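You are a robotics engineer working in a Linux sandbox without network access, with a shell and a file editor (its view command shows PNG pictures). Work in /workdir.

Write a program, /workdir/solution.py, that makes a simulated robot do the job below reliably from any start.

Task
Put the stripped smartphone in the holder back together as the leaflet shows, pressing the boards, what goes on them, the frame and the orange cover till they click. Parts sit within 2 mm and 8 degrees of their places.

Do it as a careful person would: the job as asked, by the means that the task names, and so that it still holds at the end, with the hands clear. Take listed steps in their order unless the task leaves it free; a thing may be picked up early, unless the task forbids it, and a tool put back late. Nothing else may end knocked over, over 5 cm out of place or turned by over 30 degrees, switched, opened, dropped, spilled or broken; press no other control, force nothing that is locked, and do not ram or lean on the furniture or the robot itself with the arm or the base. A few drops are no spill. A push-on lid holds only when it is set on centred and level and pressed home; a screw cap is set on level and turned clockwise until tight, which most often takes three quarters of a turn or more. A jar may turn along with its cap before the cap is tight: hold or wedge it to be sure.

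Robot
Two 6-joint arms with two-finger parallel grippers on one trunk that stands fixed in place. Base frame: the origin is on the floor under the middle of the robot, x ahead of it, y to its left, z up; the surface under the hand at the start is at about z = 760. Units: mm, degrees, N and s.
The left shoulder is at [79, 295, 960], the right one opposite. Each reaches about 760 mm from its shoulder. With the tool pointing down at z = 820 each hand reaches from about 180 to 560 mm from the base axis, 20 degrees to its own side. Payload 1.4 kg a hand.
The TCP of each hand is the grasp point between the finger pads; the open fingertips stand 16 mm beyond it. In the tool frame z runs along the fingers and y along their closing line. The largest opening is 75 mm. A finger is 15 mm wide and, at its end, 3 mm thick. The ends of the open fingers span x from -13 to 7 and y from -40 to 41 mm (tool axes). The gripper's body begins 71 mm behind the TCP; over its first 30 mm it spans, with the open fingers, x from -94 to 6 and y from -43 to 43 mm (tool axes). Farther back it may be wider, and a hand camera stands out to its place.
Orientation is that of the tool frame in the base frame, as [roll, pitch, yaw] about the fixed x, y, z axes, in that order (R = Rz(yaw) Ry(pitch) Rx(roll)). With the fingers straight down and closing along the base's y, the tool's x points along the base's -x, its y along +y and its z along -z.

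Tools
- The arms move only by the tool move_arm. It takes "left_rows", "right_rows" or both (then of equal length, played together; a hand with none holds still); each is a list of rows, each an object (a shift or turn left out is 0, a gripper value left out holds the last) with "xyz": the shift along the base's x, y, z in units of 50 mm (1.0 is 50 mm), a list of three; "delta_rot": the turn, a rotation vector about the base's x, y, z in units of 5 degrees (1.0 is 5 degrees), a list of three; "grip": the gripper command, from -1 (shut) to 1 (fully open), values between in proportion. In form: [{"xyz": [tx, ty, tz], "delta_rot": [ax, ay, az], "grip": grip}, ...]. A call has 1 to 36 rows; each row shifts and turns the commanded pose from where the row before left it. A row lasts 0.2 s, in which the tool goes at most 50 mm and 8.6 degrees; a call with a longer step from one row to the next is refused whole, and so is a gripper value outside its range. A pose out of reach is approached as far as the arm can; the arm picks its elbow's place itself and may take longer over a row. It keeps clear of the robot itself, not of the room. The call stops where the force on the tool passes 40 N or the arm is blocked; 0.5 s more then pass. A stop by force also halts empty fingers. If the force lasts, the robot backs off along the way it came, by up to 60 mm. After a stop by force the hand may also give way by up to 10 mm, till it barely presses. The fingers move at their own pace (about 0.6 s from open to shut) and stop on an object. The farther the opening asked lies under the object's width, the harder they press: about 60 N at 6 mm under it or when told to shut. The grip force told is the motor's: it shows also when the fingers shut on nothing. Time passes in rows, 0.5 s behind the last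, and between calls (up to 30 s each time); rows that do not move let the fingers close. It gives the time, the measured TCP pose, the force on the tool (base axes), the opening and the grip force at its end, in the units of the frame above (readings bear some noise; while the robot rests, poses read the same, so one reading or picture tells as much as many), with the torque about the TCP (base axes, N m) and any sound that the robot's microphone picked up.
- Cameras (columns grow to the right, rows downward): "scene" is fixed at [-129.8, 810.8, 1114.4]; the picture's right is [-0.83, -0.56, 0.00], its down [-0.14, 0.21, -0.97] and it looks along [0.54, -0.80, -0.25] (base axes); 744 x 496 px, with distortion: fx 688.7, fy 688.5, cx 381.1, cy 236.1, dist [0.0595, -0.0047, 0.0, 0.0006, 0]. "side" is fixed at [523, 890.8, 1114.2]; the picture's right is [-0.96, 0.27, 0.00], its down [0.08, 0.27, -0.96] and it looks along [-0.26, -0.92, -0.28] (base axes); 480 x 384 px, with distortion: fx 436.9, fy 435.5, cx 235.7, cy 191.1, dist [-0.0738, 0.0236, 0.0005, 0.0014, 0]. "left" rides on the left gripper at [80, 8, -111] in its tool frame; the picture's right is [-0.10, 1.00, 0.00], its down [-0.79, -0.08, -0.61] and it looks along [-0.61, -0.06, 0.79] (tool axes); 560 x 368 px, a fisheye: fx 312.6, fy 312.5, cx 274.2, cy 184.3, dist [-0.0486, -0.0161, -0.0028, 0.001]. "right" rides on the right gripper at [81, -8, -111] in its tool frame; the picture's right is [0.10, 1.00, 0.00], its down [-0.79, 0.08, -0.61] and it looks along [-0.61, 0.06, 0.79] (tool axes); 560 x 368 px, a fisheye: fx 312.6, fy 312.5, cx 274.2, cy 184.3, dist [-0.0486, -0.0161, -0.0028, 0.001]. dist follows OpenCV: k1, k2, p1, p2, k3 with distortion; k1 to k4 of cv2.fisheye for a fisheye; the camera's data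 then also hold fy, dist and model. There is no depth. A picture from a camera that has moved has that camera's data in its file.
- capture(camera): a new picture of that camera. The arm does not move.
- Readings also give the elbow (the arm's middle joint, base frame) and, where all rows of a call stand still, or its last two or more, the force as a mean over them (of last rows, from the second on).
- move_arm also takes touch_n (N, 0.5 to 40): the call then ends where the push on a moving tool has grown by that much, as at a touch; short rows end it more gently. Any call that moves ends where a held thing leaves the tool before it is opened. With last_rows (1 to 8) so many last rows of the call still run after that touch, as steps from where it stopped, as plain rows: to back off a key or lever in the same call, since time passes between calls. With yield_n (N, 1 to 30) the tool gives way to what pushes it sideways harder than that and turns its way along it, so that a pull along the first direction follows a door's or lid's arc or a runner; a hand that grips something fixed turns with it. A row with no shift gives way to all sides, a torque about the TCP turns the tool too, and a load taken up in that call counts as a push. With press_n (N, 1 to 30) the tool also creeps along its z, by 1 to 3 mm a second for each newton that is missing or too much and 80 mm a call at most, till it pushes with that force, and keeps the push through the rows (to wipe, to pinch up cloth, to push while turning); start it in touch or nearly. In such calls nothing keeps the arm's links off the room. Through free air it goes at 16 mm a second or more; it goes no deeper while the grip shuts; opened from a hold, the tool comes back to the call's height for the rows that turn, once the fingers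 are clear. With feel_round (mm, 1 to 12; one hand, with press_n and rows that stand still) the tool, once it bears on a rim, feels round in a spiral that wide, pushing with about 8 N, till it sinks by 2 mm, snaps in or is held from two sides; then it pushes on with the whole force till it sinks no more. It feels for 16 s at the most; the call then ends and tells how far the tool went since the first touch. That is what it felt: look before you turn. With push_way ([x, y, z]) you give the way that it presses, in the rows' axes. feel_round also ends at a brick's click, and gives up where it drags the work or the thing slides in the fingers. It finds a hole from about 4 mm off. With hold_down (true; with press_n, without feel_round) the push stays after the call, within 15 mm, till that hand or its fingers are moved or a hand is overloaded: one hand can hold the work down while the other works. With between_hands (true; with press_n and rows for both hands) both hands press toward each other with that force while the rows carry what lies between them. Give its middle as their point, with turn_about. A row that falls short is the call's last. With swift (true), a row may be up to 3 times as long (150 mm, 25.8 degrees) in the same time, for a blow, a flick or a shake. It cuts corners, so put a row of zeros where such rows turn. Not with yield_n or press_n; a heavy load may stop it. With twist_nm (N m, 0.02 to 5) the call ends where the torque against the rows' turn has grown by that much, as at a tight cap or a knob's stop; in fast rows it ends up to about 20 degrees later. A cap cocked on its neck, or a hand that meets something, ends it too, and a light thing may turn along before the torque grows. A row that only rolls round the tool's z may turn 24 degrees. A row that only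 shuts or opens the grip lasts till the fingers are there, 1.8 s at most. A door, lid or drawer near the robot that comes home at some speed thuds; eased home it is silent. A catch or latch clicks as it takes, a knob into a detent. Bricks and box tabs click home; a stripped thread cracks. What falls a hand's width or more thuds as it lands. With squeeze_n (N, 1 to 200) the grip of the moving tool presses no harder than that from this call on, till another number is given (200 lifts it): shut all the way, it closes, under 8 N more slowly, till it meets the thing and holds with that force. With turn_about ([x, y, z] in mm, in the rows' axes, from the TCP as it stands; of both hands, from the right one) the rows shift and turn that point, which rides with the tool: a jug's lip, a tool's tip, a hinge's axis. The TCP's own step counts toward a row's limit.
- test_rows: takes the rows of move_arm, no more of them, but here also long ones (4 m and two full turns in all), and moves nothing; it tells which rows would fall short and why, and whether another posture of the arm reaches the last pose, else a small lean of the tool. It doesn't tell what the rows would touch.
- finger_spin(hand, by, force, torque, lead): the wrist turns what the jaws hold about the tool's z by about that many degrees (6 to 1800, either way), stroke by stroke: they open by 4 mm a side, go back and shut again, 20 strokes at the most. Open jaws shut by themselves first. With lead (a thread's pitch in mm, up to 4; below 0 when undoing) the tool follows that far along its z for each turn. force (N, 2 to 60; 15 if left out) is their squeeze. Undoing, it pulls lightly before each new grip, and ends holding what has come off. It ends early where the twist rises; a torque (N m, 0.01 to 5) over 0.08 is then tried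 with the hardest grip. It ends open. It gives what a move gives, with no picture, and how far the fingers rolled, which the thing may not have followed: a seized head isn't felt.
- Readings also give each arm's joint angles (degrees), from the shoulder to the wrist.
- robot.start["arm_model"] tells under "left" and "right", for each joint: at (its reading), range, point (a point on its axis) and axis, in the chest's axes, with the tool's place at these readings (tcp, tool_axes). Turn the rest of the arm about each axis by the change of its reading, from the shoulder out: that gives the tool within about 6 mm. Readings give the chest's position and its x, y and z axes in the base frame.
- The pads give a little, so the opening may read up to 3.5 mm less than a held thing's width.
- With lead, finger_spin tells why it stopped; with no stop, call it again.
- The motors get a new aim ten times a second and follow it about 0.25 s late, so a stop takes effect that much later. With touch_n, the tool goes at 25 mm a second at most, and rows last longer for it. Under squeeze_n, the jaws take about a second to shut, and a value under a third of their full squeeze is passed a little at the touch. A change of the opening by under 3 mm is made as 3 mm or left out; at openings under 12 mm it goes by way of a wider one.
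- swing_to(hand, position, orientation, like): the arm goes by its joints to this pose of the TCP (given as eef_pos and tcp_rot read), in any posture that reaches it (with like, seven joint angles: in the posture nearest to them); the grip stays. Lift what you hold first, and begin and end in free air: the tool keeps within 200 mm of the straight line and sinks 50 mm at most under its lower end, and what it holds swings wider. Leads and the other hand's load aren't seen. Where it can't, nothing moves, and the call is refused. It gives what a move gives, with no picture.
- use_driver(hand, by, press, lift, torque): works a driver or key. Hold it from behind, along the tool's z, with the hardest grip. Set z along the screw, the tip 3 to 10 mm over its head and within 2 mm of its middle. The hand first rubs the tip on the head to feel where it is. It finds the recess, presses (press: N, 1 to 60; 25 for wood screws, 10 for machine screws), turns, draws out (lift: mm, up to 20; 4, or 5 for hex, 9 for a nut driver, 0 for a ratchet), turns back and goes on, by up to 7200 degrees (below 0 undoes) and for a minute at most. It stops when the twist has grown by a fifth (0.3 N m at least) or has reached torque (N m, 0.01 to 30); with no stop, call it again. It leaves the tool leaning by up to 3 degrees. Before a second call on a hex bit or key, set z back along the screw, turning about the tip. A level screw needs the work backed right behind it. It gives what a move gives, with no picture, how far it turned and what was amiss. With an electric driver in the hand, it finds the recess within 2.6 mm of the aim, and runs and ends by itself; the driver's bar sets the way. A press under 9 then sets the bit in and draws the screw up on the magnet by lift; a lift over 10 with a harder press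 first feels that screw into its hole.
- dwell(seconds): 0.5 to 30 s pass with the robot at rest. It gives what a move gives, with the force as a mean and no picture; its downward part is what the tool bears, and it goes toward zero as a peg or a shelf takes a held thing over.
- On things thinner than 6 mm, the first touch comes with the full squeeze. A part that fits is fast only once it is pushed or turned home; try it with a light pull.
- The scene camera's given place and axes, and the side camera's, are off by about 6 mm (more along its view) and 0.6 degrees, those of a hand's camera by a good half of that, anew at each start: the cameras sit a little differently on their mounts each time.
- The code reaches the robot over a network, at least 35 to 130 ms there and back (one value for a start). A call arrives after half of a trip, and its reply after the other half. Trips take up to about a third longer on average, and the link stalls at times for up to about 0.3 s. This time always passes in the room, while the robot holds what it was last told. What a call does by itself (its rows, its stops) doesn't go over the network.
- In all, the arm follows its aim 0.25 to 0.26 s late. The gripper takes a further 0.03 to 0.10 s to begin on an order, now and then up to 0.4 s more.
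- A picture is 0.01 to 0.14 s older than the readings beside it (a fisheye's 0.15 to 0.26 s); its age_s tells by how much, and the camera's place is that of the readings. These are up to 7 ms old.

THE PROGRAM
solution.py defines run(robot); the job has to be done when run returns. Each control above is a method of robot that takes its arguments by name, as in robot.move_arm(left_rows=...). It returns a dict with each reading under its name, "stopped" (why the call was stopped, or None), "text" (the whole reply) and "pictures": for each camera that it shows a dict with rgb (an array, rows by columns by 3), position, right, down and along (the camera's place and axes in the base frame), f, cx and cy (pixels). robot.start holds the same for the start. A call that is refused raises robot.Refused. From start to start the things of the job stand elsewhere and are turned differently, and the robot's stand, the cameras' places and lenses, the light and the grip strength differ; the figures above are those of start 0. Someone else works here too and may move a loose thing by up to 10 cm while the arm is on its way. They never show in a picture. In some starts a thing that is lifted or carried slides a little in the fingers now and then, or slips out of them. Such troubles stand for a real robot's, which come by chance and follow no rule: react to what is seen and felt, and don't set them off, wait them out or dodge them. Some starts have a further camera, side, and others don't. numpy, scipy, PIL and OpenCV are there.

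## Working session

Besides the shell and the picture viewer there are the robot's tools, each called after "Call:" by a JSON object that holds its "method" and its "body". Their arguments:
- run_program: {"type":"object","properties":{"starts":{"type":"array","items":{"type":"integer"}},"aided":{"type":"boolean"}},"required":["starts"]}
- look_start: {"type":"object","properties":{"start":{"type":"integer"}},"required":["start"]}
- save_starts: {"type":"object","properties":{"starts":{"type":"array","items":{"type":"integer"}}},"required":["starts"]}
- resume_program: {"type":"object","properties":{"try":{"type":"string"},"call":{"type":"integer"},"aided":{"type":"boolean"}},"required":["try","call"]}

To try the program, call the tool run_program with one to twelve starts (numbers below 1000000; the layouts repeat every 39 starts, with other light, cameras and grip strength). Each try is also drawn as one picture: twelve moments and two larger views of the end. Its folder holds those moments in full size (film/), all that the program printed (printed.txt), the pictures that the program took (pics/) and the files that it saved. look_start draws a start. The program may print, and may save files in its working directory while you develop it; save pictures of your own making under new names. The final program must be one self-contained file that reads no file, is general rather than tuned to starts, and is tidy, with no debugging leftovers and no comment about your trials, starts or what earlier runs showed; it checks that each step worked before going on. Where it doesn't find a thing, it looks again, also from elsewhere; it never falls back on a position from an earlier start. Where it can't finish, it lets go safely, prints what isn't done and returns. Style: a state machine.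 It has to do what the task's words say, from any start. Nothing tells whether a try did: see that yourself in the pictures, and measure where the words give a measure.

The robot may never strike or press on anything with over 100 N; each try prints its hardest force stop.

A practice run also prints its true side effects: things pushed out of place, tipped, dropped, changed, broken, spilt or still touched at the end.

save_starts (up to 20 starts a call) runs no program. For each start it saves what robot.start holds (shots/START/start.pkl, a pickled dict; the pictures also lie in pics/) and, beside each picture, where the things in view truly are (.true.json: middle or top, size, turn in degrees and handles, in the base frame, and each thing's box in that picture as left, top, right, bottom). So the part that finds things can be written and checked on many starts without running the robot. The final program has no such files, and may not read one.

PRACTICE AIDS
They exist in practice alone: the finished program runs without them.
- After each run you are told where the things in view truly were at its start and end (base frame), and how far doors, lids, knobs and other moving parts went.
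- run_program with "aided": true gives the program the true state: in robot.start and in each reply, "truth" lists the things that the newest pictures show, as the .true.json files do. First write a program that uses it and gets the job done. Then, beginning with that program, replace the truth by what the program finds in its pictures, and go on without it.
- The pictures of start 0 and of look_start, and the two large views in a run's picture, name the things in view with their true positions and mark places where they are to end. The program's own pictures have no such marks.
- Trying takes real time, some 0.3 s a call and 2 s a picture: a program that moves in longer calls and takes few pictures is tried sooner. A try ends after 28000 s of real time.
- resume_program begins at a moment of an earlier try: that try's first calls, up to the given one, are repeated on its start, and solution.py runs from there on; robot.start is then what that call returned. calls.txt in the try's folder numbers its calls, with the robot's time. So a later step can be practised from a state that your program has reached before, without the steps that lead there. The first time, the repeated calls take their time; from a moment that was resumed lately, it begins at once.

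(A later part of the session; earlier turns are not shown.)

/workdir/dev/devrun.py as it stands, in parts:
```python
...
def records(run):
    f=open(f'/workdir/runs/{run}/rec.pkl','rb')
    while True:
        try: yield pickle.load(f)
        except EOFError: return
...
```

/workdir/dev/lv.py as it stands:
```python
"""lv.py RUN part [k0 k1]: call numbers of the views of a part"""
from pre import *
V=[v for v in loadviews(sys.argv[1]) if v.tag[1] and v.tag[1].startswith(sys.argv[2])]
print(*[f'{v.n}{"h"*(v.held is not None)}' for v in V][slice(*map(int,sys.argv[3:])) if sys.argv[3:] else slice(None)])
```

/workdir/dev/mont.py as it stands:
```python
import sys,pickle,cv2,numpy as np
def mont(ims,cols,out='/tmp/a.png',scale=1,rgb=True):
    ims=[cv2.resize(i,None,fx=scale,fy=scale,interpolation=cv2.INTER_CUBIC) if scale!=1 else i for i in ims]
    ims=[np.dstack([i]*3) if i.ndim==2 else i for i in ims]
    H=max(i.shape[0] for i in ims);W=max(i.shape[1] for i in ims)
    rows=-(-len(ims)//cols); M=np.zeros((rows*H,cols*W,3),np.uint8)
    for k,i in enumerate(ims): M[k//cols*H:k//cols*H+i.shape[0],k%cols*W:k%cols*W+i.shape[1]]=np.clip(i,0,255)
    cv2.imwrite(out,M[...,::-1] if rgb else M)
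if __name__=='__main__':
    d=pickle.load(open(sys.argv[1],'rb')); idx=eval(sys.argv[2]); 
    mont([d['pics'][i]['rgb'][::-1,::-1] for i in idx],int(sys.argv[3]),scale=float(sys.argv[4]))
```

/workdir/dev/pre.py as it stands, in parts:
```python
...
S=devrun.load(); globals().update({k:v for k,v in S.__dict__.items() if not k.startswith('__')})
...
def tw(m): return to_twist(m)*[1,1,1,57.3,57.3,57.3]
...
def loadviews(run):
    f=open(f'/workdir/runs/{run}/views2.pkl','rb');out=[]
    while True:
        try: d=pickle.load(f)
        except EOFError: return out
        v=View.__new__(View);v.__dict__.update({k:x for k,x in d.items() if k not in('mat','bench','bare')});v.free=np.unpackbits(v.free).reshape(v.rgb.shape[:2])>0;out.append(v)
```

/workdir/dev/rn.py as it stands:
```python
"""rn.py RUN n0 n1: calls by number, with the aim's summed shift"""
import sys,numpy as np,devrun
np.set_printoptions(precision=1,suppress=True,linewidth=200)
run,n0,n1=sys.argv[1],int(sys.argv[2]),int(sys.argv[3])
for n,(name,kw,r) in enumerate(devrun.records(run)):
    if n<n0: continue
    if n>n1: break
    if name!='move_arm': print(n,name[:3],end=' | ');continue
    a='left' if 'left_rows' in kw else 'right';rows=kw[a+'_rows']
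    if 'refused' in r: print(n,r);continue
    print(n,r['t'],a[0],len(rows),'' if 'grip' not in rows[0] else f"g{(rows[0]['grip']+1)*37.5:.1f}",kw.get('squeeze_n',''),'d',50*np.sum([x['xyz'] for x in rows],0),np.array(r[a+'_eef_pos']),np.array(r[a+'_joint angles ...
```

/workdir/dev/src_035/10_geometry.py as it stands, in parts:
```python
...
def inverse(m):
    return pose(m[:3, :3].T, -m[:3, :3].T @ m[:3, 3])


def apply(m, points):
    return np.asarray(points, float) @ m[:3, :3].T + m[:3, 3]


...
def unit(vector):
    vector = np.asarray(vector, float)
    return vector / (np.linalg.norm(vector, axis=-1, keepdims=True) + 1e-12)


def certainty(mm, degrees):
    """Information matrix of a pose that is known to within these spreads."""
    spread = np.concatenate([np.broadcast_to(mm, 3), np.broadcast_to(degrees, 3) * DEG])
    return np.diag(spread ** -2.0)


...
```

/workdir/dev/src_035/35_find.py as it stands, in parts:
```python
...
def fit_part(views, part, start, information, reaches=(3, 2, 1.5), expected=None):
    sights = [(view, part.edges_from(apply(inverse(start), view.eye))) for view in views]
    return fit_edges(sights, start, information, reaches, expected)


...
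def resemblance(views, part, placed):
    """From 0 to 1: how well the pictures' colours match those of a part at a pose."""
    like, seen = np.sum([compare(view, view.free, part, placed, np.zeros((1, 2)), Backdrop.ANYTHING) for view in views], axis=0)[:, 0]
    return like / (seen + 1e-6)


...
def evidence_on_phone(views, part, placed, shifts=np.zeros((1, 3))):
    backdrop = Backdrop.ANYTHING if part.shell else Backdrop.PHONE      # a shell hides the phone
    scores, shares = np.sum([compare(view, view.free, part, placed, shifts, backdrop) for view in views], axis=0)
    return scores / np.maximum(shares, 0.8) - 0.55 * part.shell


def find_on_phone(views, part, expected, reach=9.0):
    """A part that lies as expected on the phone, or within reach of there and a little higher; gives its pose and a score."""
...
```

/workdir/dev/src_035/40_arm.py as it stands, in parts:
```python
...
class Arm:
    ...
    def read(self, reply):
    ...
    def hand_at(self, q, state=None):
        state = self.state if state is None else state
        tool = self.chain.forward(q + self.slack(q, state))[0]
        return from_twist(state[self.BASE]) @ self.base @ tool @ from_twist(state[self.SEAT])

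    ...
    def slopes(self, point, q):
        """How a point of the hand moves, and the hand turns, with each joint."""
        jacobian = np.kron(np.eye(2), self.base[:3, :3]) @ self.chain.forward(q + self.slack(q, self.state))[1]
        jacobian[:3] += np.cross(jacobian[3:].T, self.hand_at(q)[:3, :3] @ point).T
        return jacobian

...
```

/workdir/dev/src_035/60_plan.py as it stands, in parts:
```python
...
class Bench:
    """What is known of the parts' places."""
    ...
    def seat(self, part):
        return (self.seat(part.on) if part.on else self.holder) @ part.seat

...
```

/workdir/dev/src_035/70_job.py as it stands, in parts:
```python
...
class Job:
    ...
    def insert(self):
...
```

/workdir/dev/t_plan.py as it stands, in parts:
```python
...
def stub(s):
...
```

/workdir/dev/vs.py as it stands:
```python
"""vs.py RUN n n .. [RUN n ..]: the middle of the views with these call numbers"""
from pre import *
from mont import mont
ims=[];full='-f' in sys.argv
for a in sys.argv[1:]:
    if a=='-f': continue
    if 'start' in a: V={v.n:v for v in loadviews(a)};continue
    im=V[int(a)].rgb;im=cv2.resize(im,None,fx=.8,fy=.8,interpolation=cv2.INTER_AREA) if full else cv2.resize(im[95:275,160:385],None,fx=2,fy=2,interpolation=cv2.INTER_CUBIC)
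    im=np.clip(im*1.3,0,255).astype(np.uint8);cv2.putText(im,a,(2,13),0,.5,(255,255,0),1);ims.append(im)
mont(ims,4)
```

```bash
cd /workdir/dev; python rn.py 035_start264 376 412 | cut -c1-230; grep -h "pressed" /workdir/runs/033_start{225,226,228,231}/log.txt | head -60
```

```text
376 572.1 l 2   d [  0.1 -10.8  -0.8] [584.1 121.3 808.7] [19.4 55.8 63.1 34.1 96.  15.7] F [ 1.5 -1.9  3.3] w 10.8 42.1  
377 cap | 378 573.9 l 5   d [-10.5   6.  -14.6] [582.7 121.5 807.2] [20.  54.  67.6 29.5 97.8 15.2] F [ 3.2 -4.   7.6] w 10.8 42.9  
379 575.1 l 3   d [-12.7 -16.8  -1.3] [581.5 117.7 807.1] [20.5 53.8 68.  29.2 97.9 14.7] F [0.8 0.  6.1] w 10.8 42.3  
380 cap | 381 577.8 l 10   d [-43.2  13.9 -40.4] [578.4 118.1 803.7] [20.5 53.8 68.6 29.1 97.6 14.5] F [-0.2 -0.2 13. ] w 10.8 42.8  
382 579.8 l 12   d [ 0.1  0.1 -0.4] [582.4 117.8 807.1] [20.5 53.4 68.9 28.  97.9 14.5] F [-3.5  2.6  4. ] w 10.8 42.8 stopped in row 7 (left hand): the arm was blocked; the commanded pose  
383 581.4 l 5   d [-0.1  0.1  7. ] [580.8 117.8 808.4] [20.5 53.4 68.6 28.8 97.8 14.5] F [-3.1  1.5  0.2] w 10.8 43.7  
384 582.8 l 4   d [-0.1  0.1  5.7] [575.2 119.1 809.5] [20.4 53.3 67.9 31.3 97.4 14.4] F [ 2.5 -0.6  1.6] w 10.8 43.1  
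385 583.9 l 3   d [-0.1  0.1  4.4] [572.1 120.1 809.8] [20.5 53.3 67.6 32.5 97.5 14.4] F [-0.3  0.5  0.4] w 10.8 42.8  
386 586.2 l 8   d [12.  -2.4  6.3] [581.9 118.2 812.2] [20.2 51.2 72.4 24.8 97.1 14.8] F [ 0.1 -0.7  0. ] w 10.8 42.8  
387 587.5 l 3   d [ 1.6 -0.3  2.8] [583.9 117.3 814.5] [20.2 51.1 72.4 24.4 97.2 15.1] F [ 5.2 -2.4 -0.1] w 10.8 42.8  
388 cap | 389 589.4 l 5   d [-0.1 -0.  -8.1] [584.1 115.9 810.7] [20.3 51.1 73.4 22.8 97.1 15.2] F [ 3.7 -1.3 -1.1] w 10.8 42.7  
390 cap | 391 590.5 l 2   d [-16.3   3.3 -17.7] [582.2 116.3 809.1] [20.3 51.2 73.4 23.1 97.  15.4] F [ 2.7 -0.1  3.3] w 10.8 42.5  
392 591.5 l 2   d [-0.8 12.9 -2.4] [582.9 118.8 809. ] [20.1 51.2 73.5 23.1 97.2 15.4] F [ 3.1 -2.5  4.1] w 10.8 43.0  
393 592.5 l 2   d [-0.5  5.7 -1. ] [582.8 119.2 808.7] [20.1 51.2 73.6 23.  97.3 15.3] F [-0.8 -0.6  3.7] w 10.8 43.2  
394 593.5 l 2   d [-0.6  5.7 -1. ] [583.  119.6 808.7] [20.  51.2 73.6 23.1 97.3 15.3] F [ 0.2 -2.4  2. ] w 10.8 42.8  
395 594.5 l 2   d [-0.4  5.7 -0.2] [583.1 120.5 808.6] [20.  51.2 73.6 23.1 97.4 15.3] F [-1.4 -2.8  3. ] w 10.8 42.7  
396 595.5 l 2   d [-0.3  5.6  0.3] [582.3 123.5 807.7] [19.8 51.2 73.7 23.4 97.7 15.2] F [-0.5 -4.7  4.1] w 10.8 42.4  
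397 596.5 l 2   d [-10.  -21.3  -1.2] [581.4 121.3 807.8] [20.  51.2 73.7 23.4 97.4 15.2] F [ 2.5 -2.2  3.3] w 10.8 43.1  
398 597.5 l 2   d [-5.1 -0.  -0.1] [580.8 120.7 807.9] [20.  51.1 73.7 23.6 97.4 15.2] F [ 5.1 -2.2  1.2] w 10.8 43.3  
399 598.5 l 2   d [ 3.8 -0.   0.1] [580.9 121.2 807.7] [20.  51.2 73.7 23.6 97.4 15.2] F [ 0.1 -1.3  1.4] w 10.8 42.6  
400 cap | 401 600.4 l 6   d [-9.   4.1 -7.2] [579.3 121.2 806.9] [20.1 53.1 69.2 28.8 97.6 15.2] F [-1.2  0.2  1. ] w 10.8 42.7  
402 601.6 l 3   d [ 12.9 -15.1   0.2] [580.5 117.7 807. ] [20.4 53.4 68.9 28.6 97.7 15.2] F [-4.3  1.4  2.9] w 10.8 42.6  
403 cap | 404 604.4 l 10   d [-43.2  14.  -41. ] [577.9 117.8 803.7] [20.5 53.9 68.3 29.5 97.6 15.2] F [ 2.1 -0.4 13.9] w 10.8 42.3  
405 606.4 l 12   d [ 0.2 -0.1 -0.9] [582.2 117.3 807.3] [20.4 53.4 68.9 28.1 97.8 15.2] F [-2.7  0.9  4.8] w 10.8 42.6 stopped in row 7 (left hand): the arm was blocked; the commanded pose  
406 607.6 l 3   d [0. 0. 0.] [582.  117.1 807.6] [20.4 53.4 68.8 28.2 97.7 15.2] F [-4.6  2.1  3.1] w 10.8 43.1  
407 609.3 l 5 g21.0 10 d [0. 0. 0.] [580.  117.5 806.4] [20.4 53.6 68.6 28.9 97.4 15.2] F [-2.6  1.7  0.9] w 20.9 0.1  
408 611.5 l 8   d [-2.2  0.3 16.9] [570.1 119.1 809.3] [20.4 53.5 67.2 33.3 96.9 15.2] F [1.5 0.  0. ] w 20.9 0.1  
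409 613.4 l 6   d [-0.   0.1 14.7] [569.7 119.7 821.7] [20.4 52.8 65.4 36.1 96.9 15.2] F [ 2.3 -1.  -0.4] w 20.9 0.0  
410 615.6 l 7 g75.0 45 d [0. 0. 0.] [569.6 119.8 821.7] [20.4 52.8 65.4 36.2 96.9 15.2] F [ 2.2  0.  -1.1] w 74.5 0.0  
411 cap | 412 618.6 l 11 g75.0  d [34.4 10.3 14. ] [602.9 129.2 837.2] [ 15.   58.6  51.5  44.3  72.6 -37.4] F [ 5.3 -2.2  0.6] w 74.5 0.1  
  pressed [-5.5  2.8 12.1] False [-4.31 -2.52 -6.28]
  pressed [-9.2  5.6  1.2] True [ 0.12 -2.58 -3.17]
  pressed [-1.3  0.2 11.6] False [-5.66 -2.76 -4.31]
  pressed [-3.6  2.4  4.5] False [-0.66 -2.66 -0.21]
  pressed [ 1.3 -0.6 14.2] False [-5.13 -1.12 -5.26]
  pressed [-3.   2.3  3.3] False [-1.43 -3.32 -1.1 ]
  pressed [-1.1  0.5 12.8] True [-1.45 -0.87 -2.46]
  pressed [-2.4  1.9 10.9] True [-2.02 -0.92 -0.54]
  pressed [-2.8  0.7 13.7] True [-4.25  0.48 -1.79]
  pressed [-1.8 -0.1 15.5] False [-4.92  0.94 -5.74]
  pressed [-4.5  0.5  2. ] False [ 1.04 -0.2  -0.92]
  pressed [-0.8 -0.1 12. ] True [-4.01  0.74 -7.52]
  pressed [ 4.2 -2.8 14.4] False [-4.09 -0.11 -5.59]
  pressed [-6.2  3.2  2. ] False [ 0.01 -1.54 -1.32]
  pressed [-0.2 -0.6 14.2] False [-4.34  0.92 -5.59]
  pressed [-4.2  1.   3.6] False [-0.27 -1.03 -1.3 ]
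  pressed [ 0.5 -0.8 12.1] True [-2.5   0.58 -2.43]
  pressed [-0.6  1.4 13.8] True [-1.51  0.48  0.27]
  pressed [ 0.7 -1.1 13.1] True [-1.54  0.53 -1.07]
  pressed [-1.1  0.1 13.8] True [-2.9  -2.29 -5.35]
  pressed [-0.1  0.  15.8] True [-3.28 -0.41 -7.16]
  pressed [-3.  -1.7 12.5] True [-4.26  1.1  -6.61]
  pressed [-4.3  2.6 11.4] True [-4.24 -0.45  0.54]
  pressed [ 1.9 -1.6 13.8] True [ -1.91 -13.38   6.06]
  pressed [-2.2  2.5 12.1] True [-5.16 -1.79 -7.27]
  pressed [ 0.2  0.3 13.3] False [-4.21  2.03 -5.52]
  pressed [-1.7  1.3  3.7] False [-0.02  0.24 -2.58]
  pressed [-3.2  1.2 15.8] True [-4.54  1.83 -3.32]
  pressed [ 0.5  0.1 13.7] True [-3.25  1.   -1.03]
  pressed [-1.   1.6 13.6] True [-1.54 -0.99 -1.12]
  pressed [ 2.1 -1.9 12.8] True [-0.15  1.26 -5.49]
  pressed [-4.6  1.6 13.6] True [-4.67 -2.46 -7.5 ]
  pressed [ 1.6  0.2 13.3] True [-4.18 -2.32 -6.15]
  pressed [ 2.4 -1.  13. ] True [-1.64 -2.1   0.26]
  pressed [-0.2 -0.7 15.3] True [-3.01  1.28 -5.28]
  pressed [ 0.3 -0.3 13.5] True [-3.45 -0.4  -1.81]
  pressed [ 0.9 -0.3 12.4] False [ -5.29 -12.57   6.45]
  pressed [-5.6  2.3  1.7] True [ -0.07 -14.02   9.8 ]
  pressed [-3.3  1.6 11.6] False [-2.38 -2.37  7.34]
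  pressed [-5.5  2.   1.7] True [ 6.14 -2.14 12.15]
  pressed [ 1.   0.6 11.3] True [-3.5   2.9  -7.31]
  pressed [-2.2  0.2 12.2] False [-2.09  2.71 -6.23]
  pressed [-6.7  4.   2.2] False [ 6.   -0.66  1.55]
  pressed [-0.1 -0.3 -0.3] True [ 5.23 -2.14  4.32]
  pressed [ 3.9 -1.8 10.9] True [-3.5   2.73 -0.64]
```

```bash
cd /workdir/dev; cat > /tmp/t1.py <<'E'
import sys; sys.path.insert(0,'/workdir/dev')
from t_plan import *
arms,b=stub(30);a=arms[0]
for q in ([20.5,53.8,68.,29.2,97.9,14.7],[25.8,59.4,53,38.8,101.6,20],[20,30,90,60,90,15]):
    q=np.array(q)*DEG;J=a.slopes(TIP,q);C=J[:3]@np.diag(1/a.STIFFNESS)@J[:3].T
    print(a.hand_at(q)[:3,3],a.hand_at(q)[:3,2]);print(C)
    out=unit((a.hand_at(q)[:3,3]-a.shoulder)*[1,1,0])
    for k in (0,.1,.2,.3,.4): F=-UP+k*out;print(k,C@F,np.linalg.norm(C@F),J[:3].T@F/1000*25)
E
python /tmp/t1.py; python - <<'E'
import sys; sys.path.insert(0,'/workdir/dev')
import devrun,numpy as np
np.set_printoptions(precision=1,suppress=True,linewidth=200)
for n,(name,kw,r) in enumerate(devrun.records('035_start264')):
    if n in (381,382): print(np.cumsum([x['xyz'] for x in kw['left_rows']],0).T*50, r['stopped'], r['text'][:600] if 'text' in r else '')
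E
```

```text
[-30.92  28.33  34.66] [ 0.5  -0.04 -0.86]
[[ 7.52 -0.33  4.33]
 [-0.33  7.61 -1.38]
 [ 4.33 -1.38  5.65]]
0 [-4.33  1.38 -5.65] 7.253856278701083 [ 0.   13.45  8.08  2.11 -0.31 -0.  ]
0.1 [-3.61  1.1  -5.2 ] 6.423576017306889 [ 0.01 13.02  7.27  1.5  -0.32  0.03]
0.2 [-2.89  0.81 -4.74] 5.614064865343118 [ 0.01 12.59  6.45  0.88 -0.32  0.05]
0.3 [-2.17  0.53 -4.29] 4.835764396507607 [ 0.02 12.16  5.64  0.27 -0.33  0.08]
0.4 [-1.45  0.25 -3.83] 4.106459278852261 [ 0.02 11.73  4.82 -0.34 -0.34  0.11]
[-25.52 -23.14  53.75] [ 0.52 -0.02 -0.86]
[[ 7.08 -0.12  4.03]
 [-0.12  7.95 -1.56]
 [ 4.03 -1.56  6.08]]
0 [-4.03  1.56 -6.08] 7.464056496578936 [ 0.   14.05  8.33  2.11 -0.49  0.01]
0.1 [-3.38  1.22 -5.65] 6.699090894981276 [ 0.01 13.67  7.62  1.5  -0.5   0.05]
0.2 [-2.73  0.89 -5.22] 5.957429726554845 [ 0.02 13.28  6.91  0.88 -0.51  0.08]
0.3 [-2.08  0.55 -4.79] 5.248960827342603 [ 0.03 12.9   6.19  0.27 -0.52  0.12]
0.4 [-1.42  0.22 -4.36] 4.589082836431963 [ 0.03 12.51  5.48 -0.34 -0.53  0.16]
[-225.92   79.3   104.92] [ 0.  0. -1.]
[[ 7.69 -0.96 -0.  ]
 [-0.96  5.39 -0.22]
 [-0.   -0.22  2.07]]
0 [ 0.    0.22 -2.07] 2.0770669577830194 [ 0.    8.27  4.91 -1.13  0.28  0.  ]
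0.1 [ 0.75 -0.07 -2.06] 2.1912824597420264 [ 0.    8.02  4.08 -1.77  0.27  0.04]
0.2 [ 1.5  -0.36 -2.05] 2.565184735270505 [ 0.    7.76  3.26 -2.41  0.25  0.07]
0.3 [ 2.25 -0.65 -2.04] 3.1063755198284118 [ 0.    7.51  2.44 -3.05  0.23  0.1 ]
0.4 [ 3.   -0.94 -2.03] 3.7429810647058255 [ 0.01  7.25  1.62 -3.68  0.22  0.13]
[[-19.8 -40.3 -61.4 -77.6 -94.1 -94.1 -94.1 -68.3 -43.2 -43.2]
 [  6.3  12.9  19.8  25.1  30.4  30.4  30.4  22.   13.9  13.9]
 [-20.  -38.  -54.3 -65.2 -75.1 -75.1 -75.1 -59.1 -40.4 -40.4]] None t: 577.8
left_eef_pos: [578.4, 118.1, 803.7]
left_tcp_rot: [-179.6, 29.4, 176.0]
left_force: [-0.2, -0.2, 13.0]
left_ft_torque: [0.08, -0.15, 0.02]
left_width: 10.8
left_grasp_force: 42.8
left_joint angles: [20.5, 53.8, 0.0, 68.6, 29.1, 97.6, 14.5]
left_elbow: [278.1, 217.8, 1116.0]
right_eef_pos: [271.0, -338.8, 1000.2]
right_tcp_rot: [-179.9, 0.4, 170.0]
right_force: [-0.4, 0.0, -1.1]
right_ft_torque: [-0.03, -0.05, -0.02]
right_width: 16.6
right_grasp_force: 0.0
right_joint angles: [-10.2, -3.3, 0.0, 103.1, 79.7, 90.1, -0.2]
right_elbow: [65.1, -300.9, 1223.9]
left joints allow a turn about
[[-24.1 -48.9 -65.2 -81.7 -92.7 -92.7 -92.7 -69.  -45.5 -22.4   0.1   0.1]
 [  7.9  16.1  21.4  26.8  30.4  30.4  30.4  22.7  15.    7.4   0.1   0.1]
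 [-18.4 -34.3 -43.2 -51.1 -55.8 -55.8 -55.8 -45.1 -32.4 -17.5  -0.4  -0.4]] stopped in row 7 (left hand): the arm was blocked; the commanded pose is now the measured one t: 579.8
left_eef_pos: [582.4, 117.8, 807.1]
left_tcp_rot: [-179.5, 30.6, 176.3]
left_force: [-3.5, 2.6, 4.0]
left_ft_torque: [-0.02, -0.09, 0.0]
left_width: 10.8
left_grasp_force: 42.8
left_joint angles: [20.5, 53.4, 0.0, 68.9, 28.0, 97.9, 14.5]
left_elbow: [277.1, 219.0, 1116.8]
right_eef_pos: [271.1, -338.7, 1000.3]
right_tcp_rot: [-179.8, 0.5, 170.0]
right_force: [0.1, -0.4, -0.6]
right_ft_torque: [0.0, -0.01, -0.01]
right_width: 16.6
right_grasp_force: 0.1
right_joint angles: [-10.2, -3.3, 0.0, 103.1, 79.7, 90.2, -0.2]
right_elbow: [65.1, -300.9, 1223.9]
left joints allow a turn about the
```

```bash
cd /workdir/dev; cat > t_sight.py <<'E'
"""evidence, likeness and edge share of the larger parts on the phone, present (CHECK views) and absent (earlier views)"""
from pre import *
import glob,re
b=Bench();parts={p.name:p for p in b.parts}
S.log=lambda *a:None
for run in sorted(glob.glob('/workdir/runs/'+sys.argv[1])):
    V=loadviews(run.split('/')[-1]);order=list(parts)
    for name in sys.argv[2:]:
        p=[q for q in b.parts if q.name.startswith(name)][0];goal=b.seat(p)
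        near=lambda v:np.linalg.norm((apply(v.hand,TIP)-goal[:3,3])[:2])<70
        mine=[k for k,v in enumerate(V) if v.tag[1]==p.name and v.held is not None]
        if not mine: continue
        on=[v for v in V[mine[-1]+1:mine[-1]+5] if v.tag[1]==p.name and near(v)]
        off=[v for v in V[:mine[0]] if v.tag[1] and v.held is None and near(v)][-3:]
        for tag,vs in (('on',on),('off',off)):
            if len(vs)<2: continue
            pl,sc=find_on_phone(vs,p,goal)
            fit=fit_part(vs,p,pl,certainty(.1,.1),(1.5,))
            print(run[-12:],name,tag,len(vs),'score %.2f ev %.2f share %.2f like %.2f'%(sc,evidence_on_phone(vs,p,pl)[0],fit.share,resemblance(vs,p,pl)),tw(inverse(goal)@pl))
E
timeout 570 python t_sight.py '035_start2[67][04578]' logic link connector; python vs.py 035_start264 411 413 415 417 035_start265 $(python lv.py 035_start265 logic | tr ' ' '\n' | grep -A4 h | tail -4 | tr '\n' ' ')
```

```text
035_start264 logic on 4 score 0.09 ev -0.41 share 0.50 like 0.70 [ 0.03 -0.12  1.22 -0.37 -0.05 -0.9 ]
035_start264 logic off 3 score -0.55 ev -0.74 share 0.19 like 0.23 [8.48 9.   4.06 0.86 2.05 4.02]
035_start265 logic on 4 score 0.03 ev -0.44 share 0.47 like 0.69 [ 0.26 -0.4   1.1   0.16 -0.16 -0.43]
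035_start265 logic off 3 score -0.59 ev -0.74 share 0.16 like 0.23 [ 8.71  9.57  4.33 -1.42  1.15 -2.38]
035_start267 logic on 4 score 0.13 ev -0.45 share 0.58 like 0.67 [ 0.23  0.02  1.15  0.09 -0.01  0.35]
035_start267 logic off 3 score -0.50 ev -0.71 share 0.21 like 0.25 [ 9.09  9.32  4.01  1.39 -0.74  5.37]
035_start267 link on 3 score 0.36 ev -0.27 share 0.62 like 0.31 [-2.23  3.4  -0.91 -0.09 -4.16  4.21]
035_start267 link off 3 score -0.44 ev -0.83 share 0.38 like 0.15 [ 3.33 -0.78 -0.34 -2.48  1.62 -8.54]
035_start267 connector on 4 score -0.05 ev -0.39 share 0.35 like 0.38 [8.42 3.45 0.94 5.43 0.41 1.61]
035_start267 connector off 3 score -0.08 ev -0.42 share 0.35 like 0.34 [ 7.72  6.85  0.49 -0.86  1.9  19.87]
035_start270 logic on 4 score 0.30 ev -0.42 share 0.72 like 0.64 [-0.06  0.33  1.32  0.43  0.08 -1.96]
035_start270 logic off 3 score -0.49 ev -0.70 share 0.21 like 0.22 [ 9.62  9.39  3.76  1.79 -0.82  0.76]
035_start270 link on 3 score 0.99 ev 0.17 share 0.82 like 0.51 [-0.83 -0.48  1.07  0.08  2.02  0.24]
035_start270 link off 3 score -0.36 ev -0.80 share 0.43 like 0.13 [ 8.51  8.51  3.77 -1.84 -2.58  6.81]
035_start270 connector on 4 score 0.08 ev -0.42 share 0.49 like 0.54 [ 2.04  1.65 -0.53  1.96  0.32  0.23]
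035_start270 connector off 3 score 0.02 ev -0.38 share 0.41 like 0.38 [ 7.96 -0.9   1.35  2.32 -1.55  0.58]
```

View /tmp/a.png

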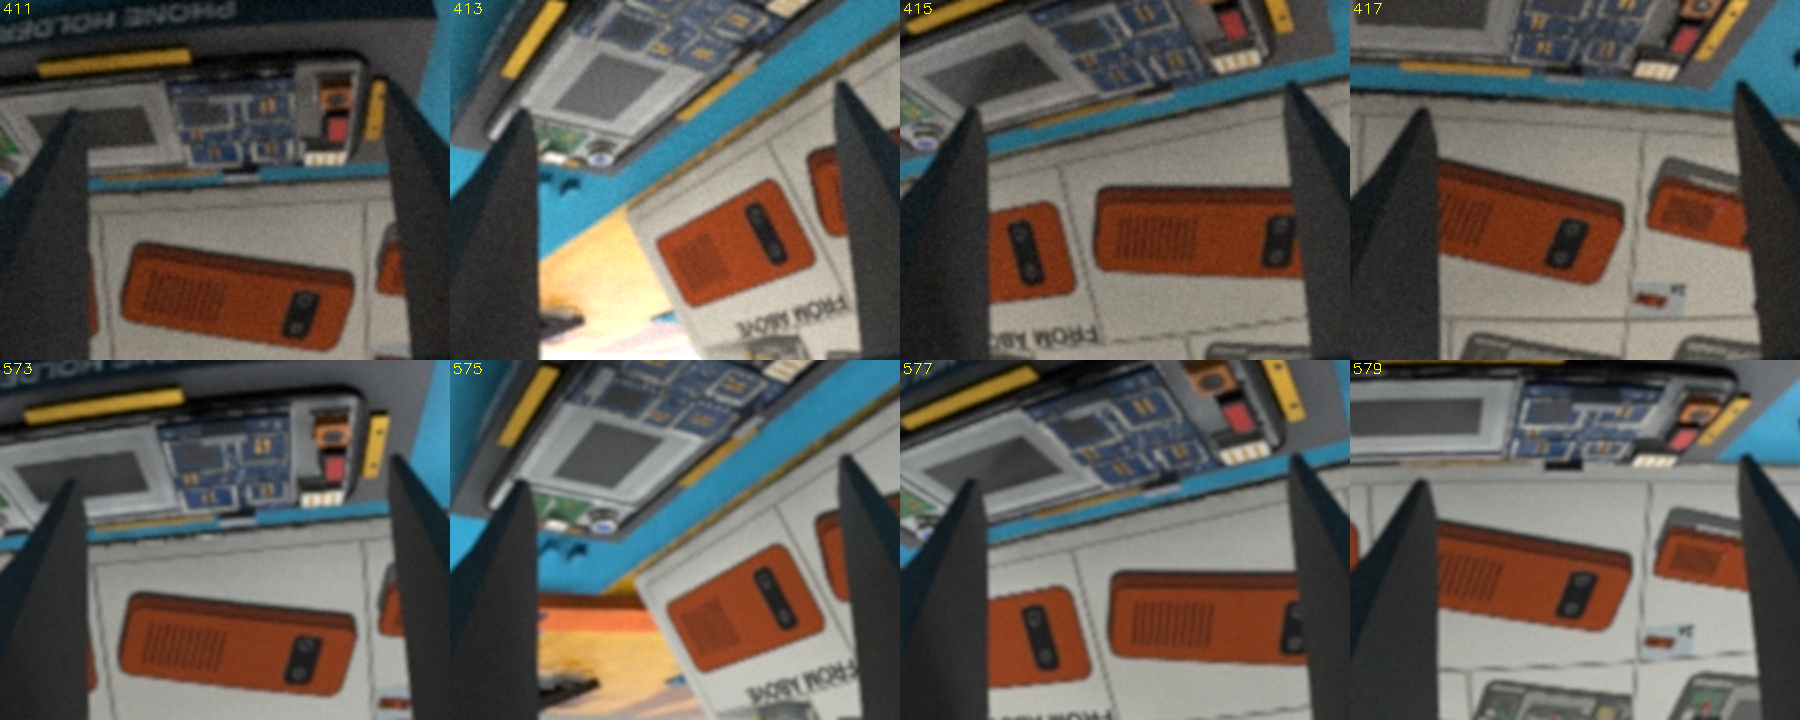

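```bash
cd /workdir/dev; sed -n '/== PICK connector/,/== PLAN mid/p' /workdir/runs/035_start270/log.txt | grep -v "found\|fits\|bench share" | cut -c1-150 | head -130
```

```text
== PICK connector clip t 1775.4 cpu 160
  spot 0.85 [1.21 0.01 0.   0.   0.   0.  ]
  near share 0.83 like 0.56 [ 0.03 -0.13  0.   -0.   -0.    0.42]
  near share 0.79 like 0.56 [ 0.16 -0.26  0.   -0.    0.    0.2 ]
  at grasp 1 [ 0.02  0.28 -0.65  0.17  0.07  0.12] [ 45.44  62.91  55.83  31.36 115.02  41.89]
  missed -9.1 34.3 None
== RECOVER connector clip t 1795.3 cpu 161
== EXAMINE connector clip t 1797.1 cpu 161
  examined connector clip 0.91 0.0 [-94.   -91.06   0.     0.     0.     3.35]
== PLAN connector clip t 1812.0 cpu 163
  hold ('right', 1, 0, 4) 3.1 (0, 0) False
== PICK connector clip t 1812.0 cpu 163
  spot 0.9 [0.91 0.13 0.   0.   0.   0.  ]
  near share 0.72 like 0.64 [-0.12  0.11 -0.    0.   -0.   -0.41]
  near share 0.73 like 0.63 [ 0.37 -0.1   0.    0.    0.    0.47]
  off the grasp 3 [-0.86 -0.14  0.93]
  near share 0.73 like 0.63 [-0.02 -0.13  0.    0.    0.   -0.25]
  at grasp 4 [-0.35 -0.16 -0.15  0.16 -0.13 -0.26] [ 28.9   38.19 105.96  -2.49 106.95  21.61]
  held share 0.56 like 0.22 [ 0.    0.16  0.52 -0.2   0.5  -0.16]
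  shut -1.3 out 0.87 1.0
== INSERT connector clip t 1838.6 cpu 167
  q [ 33.98  67.68  39.36  35.89 109.03  26.47]
  held share 0.54 like 0.53 [ 0.09  0.06  0.02 -0.33 -0.2   0.12]
  landed 8 [-0.39  0.8   2.48] -> [0.31 2.02 0.09] yaw -0.1
  landed 4 [-1.31 -1.42  1.74] -> [ 0.19 -0.12  0.14] yaw -0.3
  pressed [ 1.   0.7 12.4] False [-3.02 -0.5  -6.77]
  pressed [-8.9 -6.9  1.7] False [5.23 4.62 3.55]
  lift short 10.01 5.8
  lift short 8.41 5.8
  held share 0.55 like 0.53 [-0.01 -0.1  -0.03 -0.29 -0.22  0.43]
  landed 5 [-1.38  0.11  1.35] -> [-1.34  0.27 -0.27] yaw -0.0
  lift short 2.6 3.57
  settled 0.16
  landed 10 [-1.18 -0.49  3.21] -> [ 0.39  0.28 -0.3 ] yaw -0.2
  pressed [-6.  -3.1 11. ] False [-2.91 -0.49 -7.35]
  pressed [-8.5 -5.3  2.2] False [6.4  6.14 1.86]
  opened 8.7 0.1 [2.73 0.65 2.55] {'snap': 8, 'pop': 0}
  lift short 19.18 18
== CHECK connector clip t 1920.3 cpu 169
  sight connector clip score 0.25 [3.22 1.3  0.12 0.16 0.61 5.57]
  sight connector clip score 0.28 [ 3.29  1.16  0.15 -0.82  0.66  5.7 ]
== PLAN connector clip t 1937.9 cpu 170
  hold ('left', 1, 0, 4) 4.5 (0, 0) False
== PICK connector clip t 1937.9 cpu 170
  spot on holder 0.71 0.56 [ 1.1   0.3   0.16  0.79 -3.53 -0.35]
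  near share 0.69 like 0.57 [-1.47 -0.12  0.07  0.52  2.91 -0.3 ]
  near share 0.62 like 0.62 [ 0.27 -0.4   0.   -0.    0.01  0.63]
  off the grasp 4 [-1.46 -3.4  -0.56]
  near share 0.58 like 0.55 [-0.24  0.09 -0.   -0.    0.    0.07]
  near share 0.70 like 0.58 [ 0.3  -0.09  0.    0.   -0.01 -0.81]
  at grasp 10 [ 0.22  0.45 -0.65 -0.56  0.28 -0.54] [ 32.18  68.73  40.24  38.95 111.5   34.53]
  held share 0.51 like 0.35 [0.01 0.13 0.22 0.11 0.07 0.  ]
  shut -1.0 out 1.15 1.0
== INSERT connector clip t 1981.3 cpu 171
  q [ 31.87  63.98  48.02  33.47 108.22  29.19]
  held share 0.58 like 0.46 [ 0.06  0.18 -0.03  0.14 -0.19 -0.21]
  landed 10 [-1.43  0.21  0.45] -> [ 0.11  1.93 -0.19] yaw 0.4
  lift short 2.23 3.49
  landed 3 [-0.53 -1.47  2.61] -> [ 1.25 -1.25 -0.12] yaw 0.4
  pressed [-2.2  1.5 12.2] False [-3.99 -2.39 -6.5 ]
  pressed [-8.6  5.   1.9] False [ 4.66 -3.52  0.7 ]
  lift short 7.35 5.8
  lift short 6.29 5.8
  held share 0.55 like 0.48 [ 0.03  0.04  0.15  0.09 -0.56 -0.24]
  settled 0.04
  landed 6 [-1.43 -0.63  1.23] -> [ 0.55 -0.91 -0.3 ] yaw -0.1
  pressed [ 2.2 -1.9 12.3] False [-3.25  0.25 -6.37]
  pressed [-8.2  5.8  1.7] False [ 3.94 -2.86  0.25]
  opened 8.8 0.2 [ 0.18 -0.8   0.16] {'snap': 8, 'pop': 0}
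  lift short 15.95 18
== CHECK connector clip t 2042.0 cpu 173
  sight connector clip score 0.37 [ 0.79  0.13  0.2  -0.9   0.09  0.05]
== PRESS connector clip t 2047.7 cpu 173
  pressed [ 0.4  0.2 11.5] False [ 0.02 -0.17 -2.49]
  pressed [-8.7  4.2  1.6] False [ 9.01 -4.61  5.48]
  lift short 17.53 18
== CHECK connector clip t 2063.0 cpu 173
  sight connector clip score 0.33 [ 2.03 -0.86  0.16 -1.23  0.66 -0.78]
== PLAN connector clip t 2068.0 cpu 174
  hold ('left', 1, 0, 4) 5.3 (0, 0) False
== PICK connector clip t 2068.0 cpu 174
  spot on holder 0.67 0.57 [-0.51  0.21 -0.01  0.35 -0.16  1.03]
  near share 0.66 like 0.57 [ 0.07  0.07  0.    0.01  0.01 -0.76]
  near share 0.63 like 0.60 [ 0.18 -0.2  -0.    0.    0.01 -0.54]
  at grasp 5 [ 0.81 -0.6   0.14 -0.48 -0.36 -0.39] [ 31.33  64.36  49.61  31.02 107.04  28.95]
  held share 0.60 like 0.42 [ 0.01  0.28  0.24 -0.07  0.54  0.38]
  shut -1.0 out 0.25 1.0
== INSERT connector clip t 2084.6 cpu 175
  q [ 31.51  64.32  47.84  33.96 107.41  29.17]
  held share 0.53 like 0.50 [-0.02  0.04 -0.1   0.04 -0.28 -0.15]
  landed 5 [-1.41  0.31  1.4 ] -> [ 1.03 -0.89  0.38] yaw 0.1
  pressed [-1.4  1.2 12.7] False [-2.14  0.99 -5.71]
  pressed [-6.6  5.   2. ] False [ 8.   -2.66  2.87]
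  lift short 8.5 5.8
  lift short 6.8 5.8
  held share 0.52 like 0.48 [ 0.09  0.01  0.05 -0.06 -0.05 -0.12]
  landed 9 [-0.22 -0.09  2.66] -> [ 1.41 -0.62  0.84] yaw 0.1
  landed 5 [-2.32  0.25  2.61] -> [-0.61  0.68  0.49] yaw 0.1
  pressed [ 1.1  0.6 10.7] False [-4.89  2.   -4.97]
  pressed [-9.1  5.   1.7] False [ 4.6  -1.4   2.45]
  opened 8.8 0.0 [0.03 0.27 0.15] {'snap': 8, 'pop': 0}
  lift short 14.94 18
== CHECK connector clip t 2141.6 cpu 176
  sight connector clip score 0.36 [ 0.49  2.01  0.32 -1.    0.73  0.79]
== PLAN connector clip t 2146.9 cpu 176
  hold ('right', 1, 0, 4) 5.0 (0, 0) False
== PICK connector clip t 2146.9 cpu 176
  spot on holder 0.65 0.63 [-0.48 -0.34 -0.05 -0.13 -0.38 -0.95]
  near share 0.70 like 0.54 [ 0.06  0.18  0.    0.    0.   -0.05]
  near share 0.69 like 0.52 [ 0.18  0.    0.   -0.   -0.01  0.25]
  at grasp 3 [ 0.7  -0.08 -0.56  0.19 -0.14  0.26] [ 34.76  67.51  42.1   34.6  110.88  27.14]
  held share 0.51 like 0.52 [ 0.   -0.08  0.21  0.08 -0.15 -0.13]
  shut -1.0 out 0.96 1.0
== INSERT connector clip t 2169.2 cpu 177
  q [ 34.46  65.51  44.49  34.17 109.89  26.88]
  held share 0.49 like 0.49 [ 0.16 -0.01  0.12  0.06  0.77  0.05]
  landed 9 [-1.76 -0.08  1.03] -> [ 0.65 -1.75  0.6 ] yaw -0.4
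  lift short 3.18 2.7
  landed 10 [-2.25  0.54  0.45] -> [-0.16 -1.53  0.43] yaw -0.4
  landed 10 [-2.5   2.08  0.99] -> [-0.17 -0.21  0.54] yaw -0.2
  pressed [ 1.2  0.9 13.2] False [-6.3   3.32 -7.15]
  pressed [-8.9 -6.4  2.5] False [4.04 7.24 3.49]
  lift short 9.57 5.8
  lift short 7.67 5.8
  held share 0.52 like 0.48 [-0.08 -0.07 -0.14 -0.03 -1.05  0.01]
  landed 9 [-1.45  0.06  2.82] -> [0.07 1.21 0.3 ] yaw 0.2
  pressed [-2.8 -2.6 10.8] False [-4.21  1.57 -6.9 ]
  pressed [-7.8 -5.2  1.7] False [5.14 7.53 0.97]
  opened 8.8 0.1 [ 1.24 -0.06  1.54] {'snap': 8, 'pop': 0}
  lift short 17.85 18
```

```bash
cd /workdir/dev; cat > pst.py <<'E'
"""press statistics: part, reach, results"""
import glob,re,sys,collections
rows=collections.defaultdict(list)
for run in sorted(sum((glob.glob('/workdir/runs/'+g) for g in sys.argv[1].split(',')),[])):
    try: L=open(run+'/log.txt').read().split('\n')
    except: continue
    st=part=None;last=''
    for l in L:
        m=re.match(r'== (\w+) (.*) t ',l)
        if m: st,part=m.groups();continue
        if l.startswith('  q '): q=re.findall(r'[-\d.]+',l)
        if l.startswith('  landed') : last=l.split('->')[1].split('yaw')[0]
        if l.startswith('  level') : last=' '.join(l[8:].strip('[] ').split()[:3])
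        if l.startswith('  sight') : last='s'+' '.join(l.split('[')[1].split()[:3])
        if l.startswith('  pressed') and part.startswith(sys.argv[2]):
            fz=float(re.findall(r'[-\d.]+',l)[2]);ok='True' in l
            if fz>7 or not rows[run] : rows[run].append([st[0],q[1][:2],' '.join(last.split()),'Y' if ok else 'n'])
            else: rows[run][-1][3]+='Y' if ok else 'n'
for run,r in rows.items(): print(run[-12:],int(run.split('start')[1])%39,*[' '.join(x)+' |' for x in r])
E
python pst.py '02[89]*,03*' connector | cut -c1-330
```

```text
029_start156 0 I 54 [-0.42 0.63 1.74] Y |
029_start162 6 I 48 [-0.35 0.58 1.05] Y |
029_start167 11 I 51 [0.53 0.12 0.86] Y |
029_start169 13 I 57 [-0.15 0.55 1.5 ] Y | P 57 [-0.15 0.55 1.5 ] Y | P 57 [-0.15 0.55 1.5 ] Y |
029_start170 14 I 40 [-0.85 0.68 1.39] Y |
029_start178 22 I 53 [ 0.73 -0.24 0.7 ] nnY |
029_start182 26 I 52 [-0.11 0.56 1.01] Y |
029_start194 38 I 55 [-0.01 -1.07 0.84] Y |
032_start196 1 I 61 [-0.28 0.22 1.24] Y |
032_start198 3 I 62 [-0.69 -0.13 -0.3 ] n | I 62 [-0.69 -0.13 -0.3 ] n | I 62 [-0.09 0.47 -0.24] nn | P 62 s0.1 0.61 1.43 Y |
032_start199 4 I 40 [-0.03 0.51 1.05] Y |
032_start200 5 I 68 [ 0.11 -0.13 -0.3 ] nn | I 68 [ 0.07 -0.27 -0.16] nn | P 68 s-0.93 0.18 1.74 Y |
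032_start201 6 I 49 [-1.12 0.46 1.16] Y |
032_start202 7 I 50 [0.36 0.69 0.7 ] Y |
032_start203 8 I 63 [-0.51 0.22 0.74] Y | P 63 s0.05 0.57 0.43 Y |
032_start204 9 I 49 [-0.35 0.36 1.07] Y |
032_start206 11 I 55 [-0.04 0.52 1.96] Y |
032_start207 12 I 67 [-0.34 0.44 -0.3 ] Y |
033_start208 13 I 57 [0.26 0.24 0.66] Y |
033_start209 14 I 48 [-0.94 -0.09 -0.3 ] n | I 48 [-0.94 -0.09 -0.3 ] n | I 48 [-1.04 0.15 -0.3 ] n | I 48 [-1.04 0.15 -0.3 ] n |
033_start210 15 I 46 [ 0.38 0.18 -0.13] Y |
033_start215 20 I 56 [ 0.5 -0.73 0.63] nn | I 56 [1.23 0.48 0.73] nn | I 57 [-0.41 0.35 0.33] Y |
033_start217 22 I 53 [ 0.51 -0.94 0.54] Y |
033_start221 26 I 52 [0.07 0.75 1.73] Y |
033_start224 29 I 62 [0.11 0.35 2.07] nn | I 62 [ 0.38 -0.18 2.02] n | I 62 [ 0.38 -0.18 2.02] n | I 55 [0.37 0.67 1.1 ] Y |
033_start228 33 I 59 [1.09 0.57 0.89] Y | P 59 s0.44 0.21 1.36 Y |
033_start233 38 I 55 [-0.13 -0.34 0.96] Y |
035_start234 0 I 54 [-0.03 0.6 1.35] Y |
035_start248 14 I 47 [0.31 0.34 1.37] Y |
035_start250 16 I 66 [-0.31 1.19 -0.3 ] Y |
035_start251 17 I 44 [-0.95 0.64 1.29] n | I 44 [-0.95 0.64 1.29] n | I 44 [-0.34 -0.17 1.25] n | I 44 [-0.34 -0.17 1.25] n | P 44 s-0.24 0.63 1.25 Y |
035_start252 18 I 68 [-0.07 1.13 1.75] nn | I 68 [-0.37 1.2 -0.3 ] nn | P 68 s-0.62 0.65 1.69 Y |
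035_start258 24 I 49 [-0.16 -0.04 1.05] n | I 49 [-0.16 -0.04 1.05] n | I 49 [-0.84 -0.61 1.02] n | I 49 [-0.84 -0.61 1.02] n | P 49 s0.19 0.48 1.39 Y |
035_start261 27 I 58 [ 0.32 -0.28 0.66] Y |
035_start266 32 I 51 [-0.17 0.36 1.16] n | I 51 [-0.17 0.36 1.16] n | I 51 [0.01 0.13 1.29] n | I 51 [0.01 0.13 1.29] n | P 51 s0.57 0.38 1.48 Y |
035_start267 33 I 52 [1.17 1.09 4.26] nn |
035_start270 36 I 67 [ 0.19 -0.12 0.14] nn | I 67 [ 0.39 0.28 -0.3 ] nn | I 63 [ 1.25 -1.25 -0.12] nn | I 63 [ 0.55 -0.91 -0.3 ] nn | P 63 s0.79 0.13 0.2 nn | I 64 [ 1.03 -0.89 0.38] nn | I 64 [-0.61 0.68 0.49] nn | I 65 [-0.17 -0.21 0.54] nn | I 65 [0.07 1.21 0.3 ] nn |
```

```bash
cd /workdir/dev; sed -n '/== PICK link/,$p' /workdir/runs/035_start267/log.txt | grep -v "found\|fits\|bench share\|near share" | cut -c1-150 | head -130
```

```text
== PICK link strip t 1588.0 cpu 151
  spot 0.43 [-0.41 -0.84  0.    0.    0.    0.  ]
  off the grasp 10 [0.6  1.03 4.82]
  off the grasp 10 [0.75 1.33 4.45]
  off the grasp 10 [0.83 2.62 3.34]
  at grasp 10 [-3.51 -1.16 -2.54 -1.22  0.42  0.43] [ 35.78  44.21  89.64  37.81  77.39 -54.92]
  missed -7.0 10.3 None
== RECOVER link strip t 1649.5 cpu 155
  lift short 11.15 15
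  lift short 10.17 15
== EXAMINE link strip t 1654.9 cpu 155
  examined link strip 0.71 -6.0 [-199.34 -136.88   -6.      0.      0.     -0.67]
== PLAN link strip t 1672.2 cpu 157
  hold ('left', 0, -90, 4) 6.9 (0, 0) False
== PICK link strip t 1672.2 cpu 160
  spot 1.08 [-0.28 -0.28  0.    0.    0.    0.  ]
  off the grasp 3 [-0.31 -2.47 -0.19]
  off the grasp 10 [ 2.69 -2.64  1.13]
  at grasp 2 [-0.2   1.15  0.23  0.67  0.19  0.35] [ 37.61  43.84  94.42  15.4   59.6  -49.26]
  held share 0.80 like 0.22 [ 0.37 -0.01 -0.14 -0.22  0.03 -0.2 ]
  shut -1.0 out 1.92 1.8
== INSERT link strip t 1717.7 cpu 161
  q [ 17.08  66.4   41.49  49.1   57.02 -74.34]
  held share 0.49 like 0.31 [ 0.13  0.1  -0.27  0.64  0.09 -0.06]
  landed 10 [1.32 0.26 5.05] -> [2.33 2.71 5.83] yaw -0.0
TROUBLE the part slipped out of the fingers None
== RECOVER link strip t 1743.0 cpu 162
  lift short 11.35 15
== EXAMINE link strip t 1746.7 cpu 162
  not here [  5.05 -18.3    0.  ]
== NEXT link strip t 1757.1 cpu 164
== SURVEY link strip t 1757.1 cpu 164
== NEXT link strip t 1790.0 cpu 180
== PLAN link strip t 1790.0 cpu 180
== EXAMINE link strip t 1790.0 cpu 180
TROUBLE there is nowhere to look from None
== RECOVER link strip t 1790.0 cpu 180
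== EXAMINE link strip t 1790.0 cpu 180
TROUBLE there is nowhere to look from None
== RECOVER link strip t 1790.0 cpu 180
== EXAMINE link strip t 1790.0 cpu 180
TROUBLE there is nowhere to look from None
== RECOVER link strip t 1790.0 cpu 180
== EXAMINE link strip t 1790.0 cpu 180
TROUBLE there is nowhere to look from None
== RECOVER link strip t 1790.0 cpu 180
== EXAMINE link strip t 1790.0 cpu 180
TROUBLE there is nowhere to look from None
SKIP link strip
== NEXT link strip t 1790.0 cpu 180
== PLAN connector clip t 1790.0 cpu 180
  hold ('left', 1, 0, 4) -1.2 (0, 0) False
== PICK connector clip t 1790.0 cpu 181
  spot 0.8 [-0.3  0.   0.   0.   0.   0. ]
  at grasp 5 [ 0.28 -0.12  0.53 -0.93  0.3  -0.68] [ 37.58  48.67  83.62  15.71 112.43  27.62]
  held share 0.60 like 0.32 [-0.   -0.02  0.09 -0.09  0.16 -0.13]
  shut -1.3 out 0.38 1.0
== INSERT connector clip t 1833.0 cpu 184
  q [ 22.6   52.71  68.87  21.31 104.24  13.91]
  held share 0.57 like 0.52 [-0.14  0.03 -0.08 -0.05 -0.47 -0.29]
  landed 10 [1.14 0.18 4.22] -> [ 3.85 -0.44  4.61] yaw 0.2
  landed 8 [-1.55 -0.38  3.38] -> [1.9  0.86 4.43] yaw 0.4
  landed 6 [-2.18  0.47  3.13] -> [0.18 1.46 4.27] yaw 0.4
  lift short 5.58 5.8
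  lift short 5.0 5.8
  held share 0.61 like 0.54 [ 0.08  0.04  0.02 -0.22  0.38 -0.03]
  landed 10 [ 0.65 -0.48  3.75] -> [ 2.57 -0.06  4.43] yaw 0.1
  landed 4 [-2.16  0.31  3.41] -> [1.17 1.09 4.26] yaw 0.3
  pressed [-3.5  2.6  6.2] False [0.63 0.47 0.21]
  pressed [-5.5  3.3  0.2] False [ 1.69 -1.74 -0.59]
  opened 8.7 0.1 [-0.8   2.2  -0.58] {'snap': 8, 'pop': 1}
  lift short 11.33 18
== CHECK connector clip t 1933.8 cpu 186
  sight connector clip score 0.01 [ 1.75  5.06  2.68  7.43  3.11 -3.45]
  sight connector clip score -0.05 [8.42 3.45 0.94 5.43 0.41 1.61]
== EXAMINE connector clip t 1944.3 cpu 187
  not here [ 1.4 19.  27. ]
== NEXT connector clip t 1952.0 cpu 192
== SURVEY connector clip t 1952.0 cpu 192
== NEXT connector clip t 1983.2 cpu 209
== PLAN connector clip t 1983.2 cpu 209
== EXAMINE connector clip t 1983.2 cpu 209
  not here [-183.34  258.01    8.6 ]
== NEXT connector clip t 2018.9 cpu 213
== SURVEY connector clip t 2018.9 cpu 213
== NEXT connector clip t 2052.5 cpu 232
== PLAN connector clip t 2052.5 cpu 232
== EXAMINE connector clip t 2052.5 cpu 232
  not here [-182.58  256.19    8.6 ]
== NEXT connector clip t 2088.7 cpu 237
== SURVEY connector clip t 2088.7 cpu 237
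== NEXT connector clip t 2122.7 cpu 252
== PLAN connector clip t 2122.7 cpu 252
== EXAMINE connector clip t 2122.7 cpu 252
  examined connector clip -0.03 -6.0 [105.64 259.81  -6.     0.     0.   -10.05]
== PLAN connector clip t 2151.4 cpu 256
== EXAMINE connector clip t 2151.4 cpu 256
  examined connector clip -0.02 None [100.34 256.78  -3.53   0.     9.53   0.  ]
== PLAN connector clip t 2161.9 cpu 262
SKIP connector clip
  lift short 11.98 10
== NEXT connector clip t 2171.0 cpu 262
== PLAN mid frame t 2171.0 cpu 262
  hold ('left', 0, 90, -3) -1.5 (0, 0) False
== PICK mid frame t 2171.0 cpu 263
  spot 0.94 [-0.63  0.49  0.    0.    0.    2.65]
  at grasp 3 [ 0.17 -0.23 -0.33 -0.01  0.06 -0.12] [-26.48  49.18  90.19  33.56  61.51  98.53]
  held share 0.81 like 0.36 [ 0.08  0.02  0.21 -0.2  -0.19 -0.12]
  shut -0.8 out 6.06 4.0
== INSERT mid frame t 2193.2 cpu 265
  q [ 9.79 67.57 45.84 50.34 61.6  96.74]
  held share 0.65 like 0.46 [-0.11 -0.04  0.18 -0.36  0.05  0.13]
  landed 2 [ 0.63 -0.02  5.48] -> [ 0.89 -0.13  4.15] yaw 0.2
  slid 0 [8.72] [8.72 0.45]
  held share 0.66 like 0.46 [ 0.03  0.   -0.07  0.06 -0.03 -0.  ]
  landed 10 [-1.81  0.73  4.69] -> [-0.75  0.2   0.44] yaw -0.2
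  dragged 0 [0.61 2.63]
  slid 1 [-0.6  -0.1   0.02 10.45] [14.45 10.45]
  held share 0.65 like 0.46 [ 0.03 -0.02 -0.09 -0.44 -0.07 -0.09]
  settled 1.16
  landed 1 [-0.51  0.11  5.39] -> [ 0.3  -0.08 -0.3 ] yaw 0.2
  dragged 0 [1.59]
  dragged 1 [1.76]
  cornered [-1.  1.] [ 1.1  -0.31 -0.53] yaw 0.4
  opened 9.2 0.0 [-0.5  -0.09 -0.1 ] {'snap': 8, 'pop': 1}
== CHECK mid frame t 2254.6 cpu 266
  sight mid frame score 0.66 [-0.13  0.38  1.32  0.37  0.11 -0.24]
== PRESS mid frame t 2262.2 cpu 268
  pressed [ 1.4 -1.5 15.1] False [ -2.66 -12.72   6.55]
  pressed [-6.5  2.9  0.7] False [  4.36 -15.18  12.44]
```

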